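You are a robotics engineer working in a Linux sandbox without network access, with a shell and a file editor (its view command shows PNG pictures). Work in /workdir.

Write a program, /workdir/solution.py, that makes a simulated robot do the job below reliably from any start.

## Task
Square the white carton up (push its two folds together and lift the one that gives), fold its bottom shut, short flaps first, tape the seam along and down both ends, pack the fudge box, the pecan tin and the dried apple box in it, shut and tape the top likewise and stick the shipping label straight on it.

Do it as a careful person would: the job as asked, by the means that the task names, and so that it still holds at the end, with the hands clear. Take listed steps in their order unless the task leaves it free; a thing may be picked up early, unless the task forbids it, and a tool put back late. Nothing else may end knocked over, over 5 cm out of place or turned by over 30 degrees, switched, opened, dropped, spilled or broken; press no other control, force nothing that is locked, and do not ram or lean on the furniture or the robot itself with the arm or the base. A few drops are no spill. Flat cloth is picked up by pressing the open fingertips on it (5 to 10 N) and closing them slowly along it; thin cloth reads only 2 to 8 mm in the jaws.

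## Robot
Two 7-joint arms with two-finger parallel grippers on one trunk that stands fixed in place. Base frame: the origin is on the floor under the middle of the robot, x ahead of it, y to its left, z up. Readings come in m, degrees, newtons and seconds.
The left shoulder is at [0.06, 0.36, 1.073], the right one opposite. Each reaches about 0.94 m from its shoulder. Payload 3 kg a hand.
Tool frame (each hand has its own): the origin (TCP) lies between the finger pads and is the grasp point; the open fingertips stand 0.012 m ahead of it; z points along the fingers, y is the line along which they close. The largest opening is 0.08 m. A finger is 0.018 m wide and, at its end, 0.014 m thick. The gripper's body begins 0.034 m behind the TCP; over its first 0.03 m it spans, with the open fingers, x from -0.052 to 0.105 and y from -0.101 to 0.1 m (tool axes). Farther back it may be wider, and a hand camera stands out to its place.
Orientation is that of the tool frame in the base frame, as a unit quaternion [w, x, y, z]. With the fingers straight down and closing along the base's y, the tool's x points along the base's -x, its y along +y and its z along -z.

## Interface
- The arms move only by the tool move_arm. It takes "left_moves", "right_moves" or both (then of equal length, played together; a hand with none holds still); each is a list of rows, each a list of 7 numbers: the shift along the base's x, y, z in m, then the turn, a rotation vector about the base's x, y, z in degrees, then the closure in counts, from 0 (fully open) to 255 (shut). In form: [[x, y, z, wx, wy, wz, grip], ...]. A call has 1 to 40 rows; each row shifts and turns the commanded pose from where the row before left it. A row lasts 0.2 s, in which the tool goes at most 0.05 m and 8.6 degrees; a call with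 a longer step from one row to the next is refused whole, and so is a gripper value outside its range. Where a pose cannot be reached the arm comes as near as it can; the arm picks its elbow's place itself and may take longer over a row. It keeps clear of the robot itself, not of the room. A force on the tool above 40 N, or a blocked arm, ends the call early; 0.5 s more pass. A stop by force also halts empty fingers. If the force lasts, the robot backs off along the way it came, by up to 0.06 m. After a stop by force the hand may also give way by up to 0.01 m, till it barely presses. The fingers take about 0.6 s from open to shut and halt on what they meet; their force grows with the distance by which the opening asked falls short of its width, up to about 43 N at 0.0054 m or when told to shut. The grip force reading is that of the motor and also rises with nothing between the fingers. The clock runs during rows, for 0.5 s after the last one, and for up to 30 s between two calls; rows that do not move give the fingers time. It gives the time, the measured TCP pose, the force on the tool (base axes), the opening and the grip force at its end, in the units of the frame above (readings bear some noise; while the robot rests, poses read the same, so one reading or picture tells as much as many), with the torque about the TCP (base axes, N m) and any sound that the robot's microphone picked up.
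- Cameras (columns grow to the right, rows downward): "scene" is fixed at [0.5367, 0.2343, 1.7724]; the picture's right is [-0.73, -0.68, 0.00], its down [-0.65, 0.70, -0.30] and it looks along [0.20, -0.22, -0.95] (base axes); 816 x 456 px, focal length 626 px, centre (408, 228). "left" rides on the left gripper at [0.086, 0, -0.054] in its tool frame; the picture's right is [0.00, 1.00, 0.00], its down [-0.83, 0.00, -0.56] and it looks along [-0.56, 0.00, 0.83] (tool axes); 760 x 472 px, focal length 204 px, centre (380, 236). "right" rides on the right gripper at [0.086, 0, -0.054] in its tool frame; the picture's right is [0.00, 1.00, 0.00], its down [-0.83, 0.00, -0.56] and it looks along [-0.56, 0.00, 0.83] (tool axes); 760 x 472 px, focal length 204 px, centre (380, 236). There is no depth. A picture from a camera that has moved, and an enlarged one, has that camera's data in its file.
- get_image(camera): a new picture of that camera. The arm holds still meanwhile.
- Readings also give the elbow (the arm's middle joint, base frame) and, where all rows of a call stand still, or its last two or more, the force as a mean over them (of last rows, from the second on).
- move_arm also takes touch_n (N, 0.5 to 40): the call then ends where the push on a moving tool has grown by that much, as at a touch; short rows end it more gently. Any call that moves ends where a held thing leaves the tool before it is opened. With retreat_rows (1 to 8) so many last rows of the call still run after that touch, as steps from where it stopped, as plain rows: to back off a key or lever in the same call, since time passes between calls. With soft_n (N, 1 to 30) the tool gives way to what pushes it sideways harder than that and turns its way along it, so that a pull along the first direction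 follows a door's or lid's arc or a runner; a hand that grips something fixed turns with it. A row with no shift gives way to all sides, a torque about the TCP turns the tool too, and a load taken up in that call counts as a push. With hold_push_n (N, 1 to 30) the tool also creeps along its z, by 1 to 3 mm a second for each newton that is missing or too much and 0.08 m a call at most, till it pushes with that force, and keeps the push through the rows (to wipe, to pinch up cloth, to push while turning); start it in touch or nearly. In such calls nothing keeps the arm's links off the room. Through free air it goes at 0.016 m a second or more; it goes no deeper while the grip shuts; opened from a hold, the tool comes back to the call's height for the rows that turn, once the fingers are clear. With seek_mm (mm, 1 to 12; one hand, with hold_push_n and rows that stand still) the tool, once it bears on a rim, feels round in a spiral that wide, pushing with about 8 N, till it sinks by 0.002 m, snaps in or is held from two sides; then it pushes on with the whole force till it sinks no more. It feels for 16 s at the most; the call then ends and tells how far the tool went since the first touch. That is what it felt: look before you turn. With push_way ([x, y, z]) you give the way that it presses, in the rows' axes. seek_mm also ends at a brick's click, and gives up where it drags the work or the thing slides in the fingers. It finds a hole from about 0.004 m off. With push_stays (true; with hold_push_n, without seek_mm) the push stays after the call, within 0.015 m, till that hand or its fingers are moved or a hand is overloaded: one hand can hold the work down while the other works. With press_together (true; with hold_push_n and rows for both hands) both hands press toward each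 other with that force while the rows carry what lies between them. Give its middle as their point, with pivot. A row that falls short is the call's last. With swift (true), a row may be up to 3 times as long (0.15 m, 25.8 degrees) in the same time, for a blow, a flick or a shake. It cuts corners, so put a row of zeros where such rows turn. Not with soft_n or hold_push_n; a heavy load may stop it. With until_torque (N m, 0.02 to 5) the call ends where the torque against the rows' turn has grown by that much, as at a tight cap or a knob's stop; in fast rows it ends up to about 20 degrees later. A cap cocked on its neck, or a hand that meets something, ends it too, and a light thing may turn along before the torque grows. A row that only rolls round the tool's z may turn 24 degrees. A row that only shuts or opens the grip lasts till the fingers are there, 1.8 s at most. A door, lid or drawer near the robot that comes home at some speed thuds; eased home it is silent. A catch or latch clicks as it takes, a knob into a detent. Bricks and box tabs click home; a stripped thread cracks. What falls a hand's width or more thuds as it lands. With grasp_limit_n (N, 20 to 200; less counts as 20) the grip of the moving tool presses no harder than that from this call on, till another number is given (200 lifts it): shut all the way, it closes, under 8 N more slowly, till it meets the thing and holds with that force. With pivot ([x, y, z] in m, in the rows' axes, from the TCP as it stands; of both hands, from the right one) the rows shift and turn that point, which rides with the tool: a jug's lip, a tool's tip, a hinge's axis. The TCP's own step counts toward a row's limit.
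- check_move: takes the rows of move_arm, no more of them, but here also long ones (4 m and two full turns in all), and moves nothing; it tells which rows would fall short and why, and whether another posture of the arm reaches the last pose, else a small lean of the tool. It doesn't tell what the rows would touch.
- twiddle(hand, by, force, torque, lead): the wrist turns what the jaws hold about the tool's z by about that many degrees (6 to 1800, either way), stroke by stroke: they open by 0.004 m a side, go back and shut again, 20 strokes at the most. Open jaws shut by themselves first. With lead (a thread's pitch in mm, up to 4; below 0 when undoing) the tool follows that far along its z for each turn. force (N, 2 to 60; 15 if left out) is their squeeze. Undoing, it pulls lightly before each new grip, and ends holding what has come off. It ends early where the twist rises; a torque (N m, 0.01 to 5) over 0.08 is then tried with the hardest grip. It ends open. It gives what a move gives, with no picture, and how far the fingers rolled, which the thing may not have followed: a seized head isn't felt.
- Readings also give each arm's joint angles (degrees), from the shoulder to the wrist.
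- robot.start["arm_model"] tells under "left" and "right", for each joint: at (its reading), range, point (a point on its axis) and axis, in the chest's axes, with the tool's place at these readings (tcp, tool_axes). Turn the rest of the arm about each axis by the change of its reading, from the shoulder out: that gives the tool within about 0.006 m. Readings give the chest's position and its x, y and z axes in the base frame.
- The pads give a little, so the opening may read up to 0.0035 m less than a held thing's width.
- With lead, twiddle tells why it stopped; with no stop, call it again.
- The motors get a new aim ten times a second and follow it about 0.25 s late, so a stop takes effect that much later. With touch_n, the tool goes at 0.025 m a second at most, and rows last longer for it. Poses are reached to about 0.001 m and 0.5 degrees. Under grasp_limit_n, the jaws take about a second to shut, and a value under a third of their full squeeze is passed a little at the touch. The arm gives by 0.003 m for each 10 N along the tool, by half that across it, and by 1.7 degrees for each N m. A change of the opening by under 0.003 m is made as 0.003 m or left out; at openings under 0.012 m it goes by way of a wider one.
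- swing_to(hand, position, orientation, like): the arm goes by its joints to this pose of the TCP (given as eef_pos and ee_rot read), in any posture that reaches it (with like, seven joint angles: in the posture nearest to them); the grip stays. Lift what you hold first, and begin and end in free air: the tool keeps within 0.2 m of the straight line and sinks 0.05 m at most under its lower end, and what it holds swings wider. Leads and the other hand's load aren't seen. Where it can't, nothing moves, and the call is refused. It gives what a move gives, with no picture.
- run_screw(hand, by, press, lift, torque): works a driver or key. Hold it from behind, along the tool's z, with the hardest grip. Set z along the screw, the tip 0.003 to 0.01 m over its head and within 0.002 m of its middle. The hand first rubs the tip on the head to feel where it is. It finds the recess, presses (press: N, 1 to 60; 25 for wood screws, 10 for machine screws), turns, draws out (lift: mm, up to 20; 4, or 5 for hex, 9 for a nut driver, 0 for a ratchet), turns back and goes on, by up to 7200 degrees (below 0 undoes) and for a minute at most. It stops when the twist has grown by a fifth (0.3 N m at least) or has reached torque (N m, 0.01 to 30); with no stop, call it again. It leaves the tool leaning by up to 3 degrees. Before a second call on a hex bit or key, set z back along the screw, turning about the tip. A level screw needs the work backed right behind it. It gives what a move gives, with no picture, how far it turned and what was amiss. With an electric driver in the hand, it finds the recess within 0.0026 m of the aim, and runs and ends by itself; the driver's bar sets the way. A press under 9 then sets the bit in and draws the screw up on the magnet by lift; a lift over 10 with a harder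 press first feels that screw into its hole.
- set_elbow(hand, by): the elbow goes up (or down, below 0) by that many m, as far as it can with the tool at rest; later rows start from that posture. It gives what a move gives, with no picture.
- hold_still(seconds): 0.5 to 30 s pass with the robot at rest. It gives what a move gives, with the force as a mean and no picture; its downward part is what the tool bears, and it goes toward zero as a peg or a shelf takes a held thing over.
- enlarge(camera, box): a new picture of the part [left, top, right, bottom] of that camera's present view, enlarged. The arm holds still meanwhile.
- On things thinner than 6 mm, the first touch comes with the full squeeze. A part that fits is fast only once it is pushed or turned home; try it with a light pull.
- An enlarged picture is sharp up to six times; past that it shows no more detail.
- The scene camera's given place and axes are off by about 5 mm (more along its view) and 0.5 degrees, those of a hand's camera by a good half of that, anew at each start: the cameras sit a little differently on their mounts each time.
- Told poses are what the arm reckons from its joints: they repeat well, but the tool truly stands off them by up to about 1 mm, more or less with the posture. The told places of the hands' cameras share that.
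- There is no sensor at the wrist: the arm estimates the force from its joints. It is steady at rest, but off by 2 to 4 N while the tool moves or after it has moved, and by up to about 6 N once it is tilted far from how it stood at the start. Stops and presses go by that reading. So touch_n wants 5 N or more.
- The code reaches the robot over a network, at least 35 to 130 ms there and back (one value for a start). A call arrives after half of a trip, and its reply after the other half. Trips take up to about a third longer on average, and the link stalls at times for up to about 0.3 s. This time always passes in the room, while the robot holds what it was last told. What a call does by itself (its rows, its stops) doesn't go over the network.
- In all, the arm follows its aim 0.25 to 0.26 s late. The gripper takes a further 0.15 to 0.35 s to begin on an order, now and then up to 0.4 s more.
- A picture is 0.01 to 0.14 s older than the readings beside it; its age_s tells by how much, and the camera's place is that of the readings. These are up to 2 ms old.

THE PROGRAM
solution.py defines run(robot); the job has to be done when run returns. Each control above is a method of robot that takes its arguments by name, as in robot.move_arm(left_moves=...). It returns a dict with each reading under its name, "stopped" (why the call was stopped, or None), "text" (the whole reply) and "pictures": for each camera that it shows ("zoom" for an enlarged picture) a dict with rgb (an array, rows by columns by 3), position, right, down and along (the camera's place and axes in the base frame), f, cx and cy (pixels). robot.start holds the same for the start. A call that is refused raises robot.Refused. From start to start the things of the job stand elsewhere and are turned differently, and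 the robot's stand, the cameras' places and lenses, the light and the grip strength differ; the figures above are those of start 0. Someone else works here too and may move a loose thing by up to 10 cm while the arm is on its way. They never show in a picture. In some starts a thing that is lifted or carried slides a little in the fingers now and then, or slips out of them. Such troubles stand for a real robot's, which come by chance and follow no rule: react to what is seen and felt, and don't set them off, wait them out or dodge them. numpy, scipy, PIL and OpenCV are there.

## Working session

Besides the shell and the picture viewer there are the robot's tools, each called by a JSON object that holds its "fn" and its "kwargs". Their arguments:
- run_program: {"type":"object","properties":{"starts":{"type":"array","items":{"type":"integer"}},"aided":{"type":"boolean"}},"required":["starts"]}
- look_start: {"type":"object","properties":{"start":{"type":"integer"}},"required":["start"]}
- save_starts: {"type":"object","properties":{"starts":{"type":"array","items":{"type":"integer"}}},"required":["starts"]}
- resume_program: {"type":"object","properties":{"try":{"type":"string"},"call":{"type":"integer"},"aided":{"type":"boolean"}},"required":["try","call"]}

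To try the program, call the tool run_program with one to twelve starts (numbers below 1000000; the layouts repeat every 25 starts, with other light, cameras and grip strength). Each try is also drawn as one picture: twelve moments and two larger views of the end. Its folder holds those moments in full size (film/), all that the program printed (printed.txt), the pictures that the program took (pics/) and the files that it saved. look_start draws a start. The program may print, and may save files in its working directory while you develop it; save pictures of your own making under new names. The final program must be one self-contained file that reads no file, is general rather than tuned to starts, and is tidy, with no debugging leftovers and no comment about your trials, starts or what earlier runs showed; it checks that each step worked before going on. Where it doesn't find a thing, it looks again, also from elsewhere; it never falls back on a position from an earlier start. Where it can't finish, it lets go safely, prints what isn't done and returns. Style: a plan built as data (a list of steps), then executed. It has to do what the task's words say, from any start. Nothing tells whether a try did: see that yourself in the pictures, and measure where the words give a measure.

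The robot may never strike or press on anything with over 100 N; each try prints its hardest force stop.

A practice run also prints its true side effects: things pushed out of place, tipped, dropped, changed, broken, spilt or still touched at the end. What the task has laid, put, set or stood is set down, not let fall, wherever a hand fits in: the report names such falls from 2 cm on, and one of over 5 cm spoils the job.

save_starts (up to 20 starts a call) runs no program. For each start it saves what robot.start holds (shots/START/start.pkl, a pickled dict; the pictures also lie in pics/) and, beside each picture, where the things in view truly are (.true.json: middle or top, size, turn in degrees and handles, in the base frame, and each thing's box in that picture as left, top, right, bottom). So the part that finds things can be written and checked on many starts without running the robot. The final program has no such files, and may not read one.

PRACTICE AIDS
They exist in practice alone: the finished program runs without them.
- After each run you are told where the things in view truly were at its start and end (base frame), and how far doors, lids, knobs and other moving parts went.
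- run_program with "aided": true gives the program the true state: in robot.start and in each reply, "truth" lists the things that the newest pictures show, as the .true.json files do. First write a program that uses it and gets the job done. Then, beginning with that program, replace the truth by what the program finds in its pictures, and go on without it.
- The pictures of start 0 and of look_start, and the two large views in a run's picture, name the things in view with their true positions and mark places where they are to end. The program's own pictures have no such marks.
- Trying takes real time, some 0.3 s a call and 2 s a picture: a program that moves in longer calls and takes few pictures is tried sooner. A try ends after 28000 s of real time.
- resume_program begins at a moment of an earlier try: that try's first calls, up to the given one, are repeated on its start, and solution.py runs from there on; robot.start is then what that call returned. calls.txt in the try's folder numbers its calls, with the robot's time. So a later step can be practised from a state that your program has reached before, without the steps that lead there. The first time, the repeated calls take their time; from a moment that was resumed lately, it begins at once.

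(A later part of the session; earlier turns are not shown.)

```bash
cd /workdir && sed -i "s/if d<.03: s.note('hands',.03-d)/if d<.012: s.note('hands',.012-d)/" v/fake.py && python3 - < v/fake.py | sed 's/  */ /g; s/\., / /g' | cut -c1-220
```

```text
0 station [0.67 0.13 0. ] D 0.782
 1 clear_table ['fudge'] 
 2 square_up ['tape '] 
 3 stand_up {'missl': (0.016, (([-68 97 60 137 -50 -31 27.]), 0.339))}
 6 tape_half {'jumpl': (47.577, ([ 4 11 -17 119 42 33 117.]))}
 8 tape_half {'jumpl': (47.56, ([ 4 11 -17 119 42 33 117.]))}
 10 stand_up {'missl': (0.401, (([ -54 49 55 90 162 -31 -120.]), 0.115)), 'jumpl': (35.84, ([ -54 49 55 90 162 -31 -120.]))}
 17 tape_half {'jumpl': (47.486, ([ 4 11 -17 119 42 33 117.]))}
 19 tape_half ['tape '] {'jumpl': (47.559, ([ 4 11 -17 119 42 33 117.]))}
 20 label {'missr': (0.007, (([ 34 51 -27 116 -0 -31 -64.]), 0.207))}
 time 698 calls 269 pics 54 6
1 station [0.68 0.12 0. ] D 0.784
 10 stand_up {'missl': (0.327, (([ -19 52 34 75 162 -31 -103.]), 0.108))}
 12 pack {'jumpr': (53.944, ([ 86 18 -75 122 46 50 117.]))}
 16 fold_long_flaps {'jumpr': (38.575, ([ 20 57 -6 81 90 91 117.]))}
2 station [0.6 0.155 0. ] D 0.746
 1 clear_table EXC Trouble("the dried apple box can't be reached")
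3 station [0.655 0.13 0. ] D 0.771
 1 clear_table ['fudge', 'pecan', 'dried'] 
 6 tape_half {'jumpl': (86.826, ([ 52 6 -76 127 41 32 117.]))}
 8 tape_half {'jumpl': (89.322, ([ 52 6 -76 127 41 32 117.]))}
 10 stand_up {'jumpl': (36.869, ([-34 56 56 85 162 -31 -79.])), 'missl': (0.41, (([ -64 51 61 94 162 -31 -123.]), 0.12))}
 17 tape_half {'jumpl': (89.476, ([ 52 6 -76 127 41 32 117.]))}
 19 tape_half {'jumpl': (89.329, ([ 52 6 -76 127 41 32 117.]))}
4 station [0.67 0.13 0. ] D 0.782
 10 stand_up {'missl': (0.333, (([ -21 51 34 77 162 -31 -104.]), 0.118)), 'jumpl': (49.5, ([-67 71 82 97 162 -31 -82.]))}
5 station [0.67 0.13 0. ] D 0.782
 1 clear_table ['pecan'] 
 2 square_up ['tape '] 
 10 stand_up {'missl': (0.401, (([ -54 49 55 90 162 -31 -120.]), 0.115)), 'jumpl': (35.848, ([ -54 49 55 90 162 -31 -120.]))}
 20 label {'missr': (0.007, (([ 43 53 -36 120 -0 -31 -53.]), 0.226))}
6 station [ 0.655 0.205 -5. ] D 0.821
 1 clear_table ['pecan', 'dried'] 
 2 square_up ['tape '] {'missr': (0.308, (([ 36 81 -14 15 2 104 95.]), -0.065)), 'jumpr': (58.473, ([ 35 97 -12 8 -0 91 99.])), 'missl': (0.106, (([-86 97 64 143 -10 -31 87.]), 0.339))}
 3 stand_up {'missl': (0.127, (([-98 97 56 156 -41 -31 9.]), 0.42)), 'jumpl': (57.893, ([-90 57 77 165 -25 -31 55.]))}
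 13 pack {'missr': (0.021, (([ 53 59 -11 38 1 74 -128.]), -0.022))}
7 station [0.665 0.135 0. ] D 0.782
 1 clear_table ['fudge', 'pecan'] 
 2 square_up ['tape '] {'hitr': (0.018, ([ 0.819, -0.022, 0.058]))}
 6 tape_half {'jumpl': (36.813, ([ 9 15 -29 116 45 33 117.]))}
 8 tape_half {'jumpl': (36.896, ([ 9 15 -29 116 45 33 117.]))}
 17 tape_half {'jumpl': (36.635, ([ 9 15 -29 116 45 33 117.]))}
 19 tape_half ['tape '] {'jumpl': (36.897, ([ 9 15 -29 116 45 33 117.]))}
8 station [0.67 0.13 0. ] D 0.782
 1 clear_table ['pecan'] 
 6 tape_half {'missl': (0.088, (([ 54 69 -90 101 100 64 117.]), 0.157))}
 8 tape_half {'missl': (0.088, (([ 54 69 -90 101 100 64 117.]), 0.157))}
 10 stand_up {'missl': (0.334, (([ -21 51 34 77 162 -31 -104.]), 0.118)), 'jumpl': (49.501, ([-67 71 82 97 162 -31 -82.]))}
 17 tape_half {'missl': (0.088, (([ 54 69 -90 101 100 64 117.]), 0.157))}
 19 tape_half {'missl': (0.088, (([ 54 69 -90 101 100 64 117.]), 0.157))}
9 station [0.67 0.13 0. ] D 0.782
 6 tape_half {'jumpl': (41.02, ([ 21 14 -38 118 47 32 117.]))}
 8 tape_half {'jumpl': (40.989, ([ 21 14 -38 118 47 32 117.]))}
 10 stand_up {'missl': (0.4, (([ -54 49 55 89 162 -31 -120.]), 0.115)), 'jumpl': (35.829, ([ -54 49 55 89 162 -31 -120.]))}
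 17 tape_half {'jumpl': (41.035, ([ 21 14 -38 118 47 32 117.]))}
 19 tape_half {'jumpl': (40.989, ([ 21 14 -38 118 47 32 117.]))}
10 station [0.675 0.125 0. ] D 0.783
 2 square_up ['tape '] {'jumpl': (38.811, ([ 48 64 -78 85 90 66 117.])), 'missl': (0.012, (([ 32 70 -65 67 90 59 117.]), 0.048)), 'hitr': (0.017, ([ 0.765, -0.166, 0.058]))}
 3 stand_up {'jumpl': (43.511, ([-83 97 91 136 92 -6 -96.])), 'missl': (0.36, (([ -25 41 37 82 162 -31 -103.]), 0.107))}
 6 tape_half {'jumpl': (43.12, ([ 26 55 -52 67 71 61 117.])), 'missl': (0.024, (([ 35 67 -72 69 90 65 117.]), 0.042))}
 8 tape_half {'jumpl': (43.12, ([ 26 55 -52 67 71 61 117.])), 'missl': (0.024, (([ 35 67 -72 69 90 65 117.]), 0.042))}
 10 stand_up {'missl': (0.385, (([ -44 47 49 86 162 -31 -116.]), 0.116))}
 16 fold_long_flaps {'jumpr': (37.543, ([ 18 57 -3 82 88 89 117.]))}
 17 tape_half {'jumpl': (43.12, ([ 26 55 -52 67 71 61 117.])), 'missl': (0.024, (([ 35 67 -72 69 90 65 117.]), 0.042))}
 19 tape_half ['tape '] {'jumpl': (43.12, ([ 26 55 -52 67 71 61 117.])), 'missl': (0.024, (([ 35 67 -72 69 90 65 117.]), 0.042))}
11 station [ 0.69 0.14 -5. ] D 0.804
 1 clear_table ['fudge', 'pecan'] 
 2 square_up {'hitl': (0.021, ([0.816, 0.533, 0.031])), 'missl': (0.004, (([-25 89 36 27 0 89 60.]), -0.006))}
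 6 tape_half EXC Trouble("the tape gun can't be reached")
12 station [ 0.68 0.12 -5. ] D 0.784
 8 tape_half {'jumpl': (35.548, ([ 31 52 -56 76 71 57 117.]))}
 10 stand_up {'missl': (0.337, (([ -18 52 33 75 162 -31 -107.]), 0.091))}
 17 tape_half {'jumpl': (35.548, ([ 31 52 -56 76 71 57 117.]))}
 19 tape_half ['tape '] {'jumpl': (35.548, ([ 31 52 -56 76 71 57 117.]))}
13 station [ 0.675 0.125 -5. ] D 0.783
 1 clear_table ['fudge', 'pecan', 'dried'] 
 2 square_up ['tape '] {'missr': (0.256, (([ 37 84 -11 25 0 91 116.]), -0.083)), 'jumpr': (73.908, ([ 33 97 -7 8 1 101 114.])), 'missl': (0.005, (([-67 97 71 127 1 -31 80.]), 0.258))}
 3 stand_up {'missl': (0.071, (([-77 97 61 137 -47 -31 25.]), 0.334))}
 6 tape_half {'jumpl': (47.133, ([ 55 13 -77 123 48 36 117.]))}
 8 tape_half {'jumpl': (47.133, ([ 55 13 -77 123 48 36 117.]))}
 10 stand_up {'missl': (0.339, (([ -18 52 33 76 162 -31 -108.]), 0.096))}
 17 tape_half {'jumpl': (47.133, ([ 55 13 -77 123 48 36 117.]))}
 19 tape_half ['tape '] {'jumpl': (47.133, ([ 55 13 -77 123 48 36 117.]))}
14 station [0.67 0.13 0. ] D 0.782
 1 clear_table ['fudge'] 
 2 square_up ['tape '] {'jumpl': (36.27, ([ 69 15 -79 120 42 45 117.])), 'missl': (0.162, (([ 94 26 -91 125 82 19 117.]), 0.277))}
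 3 stand_up {'missl': (0.067, (([-67 97 62 136 -47 -31 25.]), 0.328))}
 6 tape_half {'jumpl': (60.242, ([ 23 10 -35 121 46 36 117.])), 'missl': (0.01, (([ 68 57 -92 124 90 56 117.]), 0.272))}
 8 tape_half {'jumpl': (60.334, ([ 23 10 -35 121 46 36 117.])), 'missl': (0.01, (([ 68 57 -92 124 90 56 117.]), 0.272))}
 10 stand_up {'missl': (0.333, (([ -21 51 34 77 162 -31 -104.]), 0.118)), 'jumpl': (49.487, ([-67 71 82 97 162 -31 -82.]))}
 17 tape_half {'jumpl': (60.479, ([ 23 10 -35 121 46 36 117.])), 'missl': (0.01, (([ 68 57 -92 124 90 56 117.]), 0.272))}
 19 tape_half ['tape '] {'jumpl': (60.333, ([ 23 10 -35 121 46 36 117.])), 'missl': (0.024, (([ 68 37 -65 126 90 23 117.]), 0.285))}
15 station [ 0.665 0.165 -5. ] D 0.801
 1 clear_table ['fudge', 'pecan'] 
 6 tape_half ['tape '] {'jumpl': (35.437, ([ 12 20 -24 108 45 36 117.]))}
 20 label {'jumpr': (36.457, ([ 63 13 -46 123 124 7 -207.]))}
16 station [0.665 0.135 0. ] D 0.782
 1 clear_table ['fudge', 'pecan', 'dried'] 
 2 square_up ['tape '] {'missl': (0.111, (([ 46 64 -84 101 96 59 117.]), 0.15)), 'jumpr': (39.605, ([ 23 79 19 23 1 74 101.])), 'missr': (0.208, (([ 7 79 -28 8 91 113 94.]), 0.265))}
 3 stand_up {'jumpl': (63.838, ([-89 97 80 153 23 -31 -53.])), 'missl': (0.179, (([-86 97 63 151 -26 -31 -11.]), 0.361))}
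 6 tape_half {'missl': (0.162, (([ 44 58 -81 94 89 55 117.]), 0.126))}
 8 tape_half {'missl': (0.162, (([ 44 58 -81 94 89 55 117.]), 0.126))}
 17 tape_half {'missl': (0.162, (([ 44 58 -81 94 89 55 117.]), 0.126))}
 19 tape_half ['tape '] {'missl': (0.162, (([ 44 58 -81 94 89 55 117.]), 0.126))}
17 station [0.595 0.22 0. ] D 0.789
 1 clear_table ['fudge', 'pecan'] 
18 station [0.67 0.13 5. ] D 0.782
 1 clear_table ['fudge', 'pecan'] 
 2 square_up ['tape '] {'jumpl': (58.818, ([ 34 10 -61 126 47 34 117.]))}
 3 stand_up {'jumpl': (39.617, ([-111 97 77 167 3 -21 -11.])), 'missl': (0.016, (([-91 88 78 158 -0 -31 4.]), 0.419))}
 6 tape_half {'jumpl': (42.073, ([-19 10 -7 118 38 37 117.]))}
 8 tape_half {'jumpl': (38.236, ([-19 10 -7 118 38 37 117.]))}
 10 stand_up {'missl': (0.336, (([ -25 48 36 80 162 -31 -102.]), 0.138))}
 16 fold_long_flaps {'missr': (0.01, (([ 23 60 -10 77 90 95 117.]), 0.073))}
 17 tape_half {'jumpl': (42.087, ([-19 10 -7 118 38 37 117.]))}
 19 tape_half ['tape '] {'jumpl': (38.556, ([-19 10 -7 118 38 37 117.]))}
19 station [0.67 0.13 0. ] D 0.782
 1 clear_table ['fudge', 'pecan', 'dried'] 
 6 tape_half {'missl': (0.013, (([ 41 58 -85 111 90 58 117.]), 0.207))}
 8 tape_half {'missl': (0.013, (([ 41 58 -85 111 90 58 117.]), 0.207))}
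 10 stand_up {'missl': (0.333, (([ -21 51 34 77 162 -31 -104.]), 0.118)), 'jumpl': (49.472, ([-67 71 82 97 162 -31 -82.]))}
 17 tape_half {'missl': (0.013, (([ 41 58 -85 111 90 58 117.]), 0.207))}
 19 tape_half {'missl': (0.013, (([ 41 58 -85 111 90 58 117.]), 0.207))}
20 station [ 0.615 0.335 -5. ] D 0.889
 1 clear_table ['fudge'] 
 2 square_up {'jumpr': (81.181, ([ 46 97 -13 8 3 96 117.])), 'missr': (0.298, (([ 44 83 -13 17 2 104 110.]), -0.067))}
 3 stand_up {'jumpl': (37.33, ([-162 -75 89 76 108 139 43.])), 'missl': (0.171, (([-162 -85 73 73 118 157 29.]), 0.023))}
 11 spread_flaps {'jumpr': (42.181, ([ 75 64 -56 60 68 68 117.]))}
 12 pack {'missr': (0.371, (([ 54 80 -21 22 5 114 -127.]), -0.091)), 'jumpr': (41.156, ([ 72 43 -30 68 5 74 -128.]))}
 13 pack {'missr': (0.322, (([ 56 86 -10 19 1 86 -119.]), -0.089)), 'jumpr': (51.1, ([ 61 61 -10 59 0 54 -118.]))}
 14 pack {'missr': (0.229, (([ 32 79 -33 8 90 88 110.]), 0.272))}
 16 fold_long_flaps {'missr': (0.003, (([ 24 63 21 74 90 58 117.]), 0.072))}
21 station [0.655 0.13 0. ] D 0.771
 1 clear_table ['fudge', 'pecan'] {'missl': (0.003, (([ 41 64 11 26 -22 91 -86.]), -0.005))}
 6 tape_half {'jumpl': (40.321, ([ -3 10 -17 121 40 31 117.]))}
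 8 tape_half {'jumpl': (43.388, ([ -3 10 -17 121 40 31 117.]))}
 10 stand_up {'jumpl': (39.375, ([-35 58 58 85 162 -31 -76.])), 'missl': (0.36, (([ -65 52 65 96 162 -31 -113.]), 0.12))}
 17 tape_half {'jumpl': (43.281, ([ -3 10 -17 121 40 31 117.]))}
 19 tape_half {'jumpl': (43.4, ([ -3 10 -17 121 40 31 117.]))}
22 station [0.62 0.195 0. ] D 0.788
 1 clear_table ['fudge'] 
 2 square_up {'missr': (0.237, (([ 14 79 -29 8 91 110 98.]), 0.299)), 'hitr': (0.058, ([0.782, 0.038, 0.017]))}
 6 tape_half {'jumpl': (81.298, ([-74 -9 46 135 42 32 117.]))}
 8 tape_half {'jumpl': (81.289, ([-74 -9 46 135 42 32 117.]))}
 17 tape_half {'jumpl': (81.288, ([-74 -9 46 135 42 32 117.]))}
 19 tape_half {'jumpl': (81.289, ([-74 -9 46 135 42 32 117.]))}
23 station [0.665 0.135 0. ] D 0.782
 1 clear_table ['pecan'] 
 2 square_up ['tape '] {'hitr': (0.027, ([ 0.678, -0.188, 0.048]))}
 3 stand_up {'missl': (0.398, (([ -48 43 51 89 162 -31 -116.]), 0.12))}
 20 label {'jumpr': (54.509, ([ 33 6 -6 138 9 -4 -98.])), 'missr': (0.004, (([ 76 59 -56 139 0 -31 -26.]), 0.318))}
24 station [0.66 0.14 0. ] D 0.781
 1 clear_table ['fudge'] 
 6 tape_half {'jumpl': (36.817, ([ 17 21 -35 107 49 43 117.])), 'missl': (0.067, (([ 51 45 -76 108 80 45 117.]), 0.193))}
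 8 tape_half {'jumpl': (36.583, ([ 17 21 -35 107 49 43 117.])), 'missl': (0.067, (([ 51 45 -76 108 80 45 117.]), 0.193))}
 17 tape_half {'jumpl': (36.842, ([ 17 21 -35 107 49 43 117.])), 'missl': (0.067, (([ 51 45 -76 108 80 45 117.]), 0.193))}
 19 tape_half {'jumpl': (36.584, ([ 17 21 -35 107 49 43 117.])), 'missl': (0.067, (([ 51 45 -76 108 80 45 117.]), 0.193))}
```

```bash
cd /workdir && ls && wc -l src/*.py
```

```text
__pycache__
dev
devk.py
devu.py
last.sh
lay.py
mk.sh
mont.py
pics
runs
shots
solution.py
src
start0
tab.py
v
  330 src/a_base.py
  347 src/b_see.py
  142 src/c_poses.py
  519 src/d_job.py
   12 src/e_run.py
 1350 total
```

```bash
cd /workdir && cat src/a_base.py
```

```text
"""Square up a flat carton, shut and tape its bottom, pack it, shut and tape its top and label it.

Lengths are in metres and angles in degrees. Heights count from the table top. Each thing has its
own frame (a Place); in the carton's, x runs across it away from the robot and y along it to the left.
"""
import math
from collections import namedtuple

import cv2
import numpy as np
from scipy.spatial.transform import Rotation

X, Y, Z = np.eye(3)
LEFT, RIGHT = 1, -1
HANDS = (LEFT, RIGHT)
NAME = {LEFT: "left", RIGHT: "right"}
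TABLE_TOP = 0.74 * Z


class Trouble(Exception):
    """A step did not go as it should."""


# ---------------------------------------------------------------- geometry

def cos(angle):
    return math.cos(math.radians(angle))


def sin(angle):
    return math.sin(math.radians(angle))


def wrap(angle, period=360):
    return (angle + period / 2) % period - period / 2


def vec(*values):
    return np.array(values, float)


def unit(v):
    return v / np.linalg.norm(v)


def rot(axis, angle):
    return cv2.Rodrigues(axis * math.radians(angle))[0]


def rotvec(R):
    return Rotation.from_matrix(R).as_rotvec(degrees=True)


def sweep(start, end, step):
    """Evenly spaced values from start to end, at most step apart."""
    return np.linspace(start, end, math.ceil(abs(end - start) / step) + 1)


def lean(side, angle):
    """Tool axes of a hand that leans out to that side from upright, its camera on the inside."""
    along = -Z * cos(angle) - side * Y * sin(angle)
    camera = Z * sin(angle) - side * Y * cos(angle)
    return np.column_stack([camera, np.cross(along, camera), along])


def reaching(angle):
    """Tool axes of a hand that points along x by that angle from straight down, its camera ahead."""
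    return rot(Z, -90) @ lean(RIGHT, angle)


def block(xs, ys, zs):
    return np.array([(x, y, z) for x in xs for y in ys for z in zs], float)


def drum(x, y, radius, zs):
    return np.array([(x + radius * cos(a), y + radius * sin(a), z) for a in range(0, 360, 20) for z in zs])


class Pose(namedtuple("Pose", "p R w")):
    """A hand's position, axes and jaw opening."""

    def moved(self, shift):
        return Pose(self.p + shift, self.R, self.w)

    def turned(self, R):
        return Pose(R @ self.p, R @ self.R, self.w)

    def backed(self, distance):
        return self.moved(-distance * self.R[:, 2])

    def jaws(self, opening):
        return Pose(self.p, self.R, opening)


class Place(namedtuple("Place", "x y yaw")):
    """A frame that lies on the table."""

    def point(self, p):
        return np.asarray(p) @ rot(Z, self.yaw).T + (self.x, self.y, 0)

    def local(self, p):
        return (np.asarray(p) - (self.x, self.y, 0)) @ rot(Z, self.yaw)

    def pose(self, pose):
        return pose.turned(rot(Z, self.yaw)).moved((self.x, self.y, 0))

    def shifted(self, x, y, turn=0):
        return Place(*self.point((x, y, 0))[:2], self.yaw + turn)

    def toward(self, other, part):
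        return Place(*(a + (b - a) * part for a, b in zip(self, other)))

    def distance(self, other):
        return math.hypot(self[0] - other[0], self[1] - other[1])


BASE = Place(0, 0, 0)


# ---------------------------------------------------------------- the robot

TIP, PAD, FINGER, OPEN = 0.0115, 0.009, 0.014, 0.08
HAND_BODY = [
    ((-0.022, 0.022), (-0.103, 0.103), (-0.11, -0.037)),
    ((-0.052, -0.028), (-0.016, 0.016), (-0.083, -0.048)),
    ((0.072, 0.112), (-0.016, 0.016), (-0.088, -0.052)),
    ((-0.042, 0.042), (-0.042, 0.042), (-0.29, -0.11)),
]
ELBOW_OUT = vec(-40, 40, 45, 105, 70, 60, 35)
POSTURES = [ELBOW_OUT, vec(0, 45, 0, 85, 0, 50, -40), vec(0, 45, 0, 85, 0, 50, -160)]


def finger_blocks(opening):
    half = opening / 2
    return [((-PAD, PAD), (side * (half + inner), side * (half + outer)), zs) for side in (1, -1)
            for inner, outer, zs in ((0, FINGER, (-0.008, TIP)), (0.005, 0.025, (-0.04, -0.02)))]


def tip_at(point, R, edge, opening):
    """The pose that puts the line x = edge of the fingertips at the point."""
    return Pose(point - R @ vec(edge, 0, TIP), R, opening)


class Arm:
    """An arm's kinematics."""

    def __init__(self, model, chest, chest_axes):
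        turn = np.array(chest_axes, float).T
        self.zero = np.array(model["at"], float)
        self.low, self.high = np.array(model["range"], float).T + ((2,), (-2,))
        self.points = np.array(model["point"]) @ turn.T + chest
        self.axes = np.array([unit(turn @ axis) for axis in model["axis"]])
        self.tcp = turn @ model["tcp"] + chest
        self.tool = Rotation.from_matrix(turn @ np.array(model["tool_axes"]).T).as_matrix()
        self.shoulder = self.points[0]

    def forward(self, joints):
        """The tool's position and axes, and each joint's point and axis."""
        R, shift = np.eye(3), np.zeros(3)
        points, axes = np.empty((2, 7, 3))
        for i, angle in enumerate(joints - self.zero):
            points[i], axes[i] = R @ self.points[i] + shift, R @ self.axes[i]
            R = R @ rot(self.axes[i], angle)
            shift = points[i] - R @ self.points[i]
        return R @ self.tcp + shift, R @ self.tool, points, axes

    def solve(self, pose, joints, rounds=25, keep_elbow=False):
        """Joint angles near the given ones that reach the pose, and by how much they miss it."""
        joints = np.array(joints, float)
        for _ in range(rounds):
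            p, R, points, axes = self.forward(joints)
            error = np.r_[pose.p - p, 0.3 * cv2.Rodrigues(pose.R @ R.T)[0].ravel()]
            miss = np.linalg.norm(error)
            if miss < 3e-4:
                break
            error *= min(1, 0.08 / miss)
            jacobian = np.vstack([np.cross(axes, p - points).T, 0.3 * axes.T])
            jacobian[:, 2] *= not keep_elbow
            for _ in range(2):
                change = jacobian.T @ np.linalg.solve(jacobian @ jacobian.T + 4e-4 * np.eye(6), error)
                stuck = np.where(change < 0, joints <= self.low, joints >= self.high)
                if not stuck.any():
                    break
                jacobian[:, stuck] = 0
            joints = np.clip(joints + np.degrees(change), self.low, self.high)
        return joints, miss

    def follow(self, poses, joints):
        """The joint angles after tracking the poses, and the worst miss on the way."""
        worst = 0
        for pose in poses:
            joints, miss = self.solve(pose, joints)
            worst = max(worst, miss)
        return joints, worst

    def posture(self, pose):
        """Joint angles for the pose that keep well off their limits, or None."""
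        found = [self.solve(pose, start, 50) for start in POSTURES]
        margins = [(np.minimum(joints - self.low, self.high - joints).min(), joints) for joints, miss in found if miss < 0.001]
        margin, joints = max(margins, key=lambda pair: pair[0], default=(0, None))
        return joints if margin > 6 else None

    def slack(self, pose):
        """How much farther the arm could stretch at this pose."""
        to_shoulder = (self.shoulder - pose.backed(0.21).p) @ pose.R
        return 0.718 - math.hypot(math.hypot(*to_shoulder[:2]) - 0.088, to_shoulder[2])


def between(start, end, long_way):
    """Poses that tip the tool over by the shortest way and roll it the short or the long way round."""
    axis = np.cross(start.R[:, 2], end.R[:, 2])
    tilt = math.degrees(math.atan2(np.linalg.norm(axis), start.R[:, 2] @ end.R[:, 2]))
    axis = unit(axis) if tilt > 1e-3 else X
    roll = rotvec((rot(axis, tilt) @ start.R).T @ end.R)[2]
    roll -= 360 * np.sign(roll) * long_way
    count = int(max(np.linalg.norm(end.p - start.p) / 0.045, math.hypot(tilt, roll) / 8.3)) + 1
    return [Pose(start.p + (end.p - start.p) * part, rot(axis, tilt * part) @ start.R @ rot(Z, roll * part), end.w)
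            for part in np.arange(1, count + 1) / count]


class Rig:
    """The robot's controls, in terms of poses."""

    def __init__(self, robot):
        self.robot, self.reading = robot, robot.start
        chest = np.array(robot.start["chest position"]) - TABLE_TOP
        self.arms = {h: Arm(robot.start["arm_model"][NAME[h]], chest, robot.start["chest axes"]) for h in HANDS}
        self.aim = {h: self.pose(h) for h in HANDS}

    def read(self, hand, key):
        return np.array(self.reading[f"{NAME[hand]}_{key}"], float)

    def pose(self, hand):
        R = Rotation.from_quat(np.roll(self.read(hand, "ee_rot"), -1)).as_matrix()
        return Pose(self.read(hand, "eef_pos") - TABLE_TOP, R, self.opening(hand))

    def opening(self, hand):
        return float(self.read(hand, "gripper_width"))

    def joints(self, hand):
        return self.read(hand, "joint angles")

    def force(self, hand):
        return self.read(hand, "force")

    def give(self, hand):
        """How far the hand is held off its aim."""
        return self.pose(hand).p - self.aim[hand].p

    def resync(self, hands):
        for hand in hands:
            self.aim[hand] = self.pose(hand).jaws(self.aim[hand].w)

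    def move(self, place, paths, step=0.04, turn=8, **options):
        """Take each hand in straight lines through its poses, which are given in the place's frame."""
        rows = {hand: [] for hand in paths}
        for i in range(max(map(len, paths.values()))):
            legs = {}
            for hand, path in paths.items():
                start, end = self.aim[hand], place.pose(path[min(i, len(path) - 1)])
                legs[hand], self.aim[hand] = np.r_[end.p - start.p, rotvec(end.R @ start.R.T)], end
            count = max(math.ceil(max(np.linalg.norm(leg[:3]) / step, np.linalg.norm(leg[3:]) / turn, 1) - 1e-6)
                        for leg in legs.values())
            for hand, leg in legs.items():
                closure = float(np.clip(255 * (1 - self.aim[hand].w / OPEN), 0, 255))
                rows[hand] += [(leg / count).tolist() + [closure]] * count
        for first in range(0, max(map(len, rows.values())), 40):
            moves = {f"{NAME[hand]}_moves": rows[hand][first:first + 40] for hand in paths}
            self.reading = self.robot.move_arm(**moves, **options)
            if self.reading["stopped"]:
                self.resync(HANDS)
                raise Trouble(f"a move was stopped ({self.reading['stopped']})")
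        short = [hand for hand in paths if np.linalg.norm(self.give(hand)) > 0.025]
        if short:
            self.resync(short)
            raise Trouble(f"the {NAME[short[0]]} hand fell short of its aim")

    def route(self, hand, poses, direct):
        """Poses on a way through the given ones that suits the joints, and the worst miss on it."""
        start, joints, path, worst = self.aim[hand], self.joints(hand), [], 0
        for end in poses:
            choices = []
            for long_way in (0, 1):
                part = between(start, end, long_way)
                reached, miss = self.arms[hand].follow(part, joints)
                cost = 1000 * miss + 2 * long_way + 0.3 * max(0, abs(reached[6] + 45) - 150)
                choices.append((cost, part, reached, miss))
                if cost < 2 or direct:
                    break
            _, part, joints, miss = min(choices, key=lambda choice: choice[0])
            start, path, worst = end, path + part, max(worst, miss)
        return path, worst

    def fly(self, place, paths, direct=False):
        """Go fast through free air."""
        routes = {hand: self.route(hand, [place.pose(pose) for pose in path], direct)[0] for hand, path in paths.items()}
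        self.move(BASE, routes, 0.049, 8.5)

    def swing(self, hand, pose, like):
        """Change to the posture nearest to the given joint angles."""
        orientation = np.roll(Rotation.from_matrix(pose.R).as_quat(), 1)
        self.reading = self.robot.swing_to(hand=NAME[hand], position=(pose.p + TABLE_TOP).tolist(),
                                           orientation=orientation.tolist(), like=list(map(float, like)))
        if self.reading["stopped"]:
            self.resync(HANDS)
            raise Trouble(f"a swing was stopped ({self.reading['stopped']})")
        self.aim[hand] = pose.jaws(self.aim[hand].w)

    def shift(self, hand, by, step=0.04):
        self.move(BASE, {hand: [self.aim[hand].moved(by)]}, step)

    def grip(self, hands, opening, **options):
        self.move(BASE, {hand: [self.aim[hand].jaws(opening)] for hand in hands}, **options)

    def solids(self, camera):
        """The parts of the robot that may stand in a camera's view."""
        parts = []
        for hand in HANDS:
            pose, joints = self.pose(hand), self.arms[hand].forward(self.joints(hand))[2]
            fingers = [block(*sides) for sides in finger_blocks(pose.w)]
            near = [np.vstack(fingers[:2]), np.vstack(fingers[2:])]
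            if camera != NAME[hand]:
                near += [block(*sides) for sides in HAND_BODY]
                bulk = block(*[(-0.06, 0.06)] * 3)
                parts.append(np.vstack([joints[3] + bulk, joints[5] + bulk]))
            parts += [points @ pose.R.T + pose.p for points in near]
        return parts

    def view(self, camera):
        return View(self.robot.get_image(camera=camera)["pictures"][camera], self.solids(camera), camera != "scene")
```

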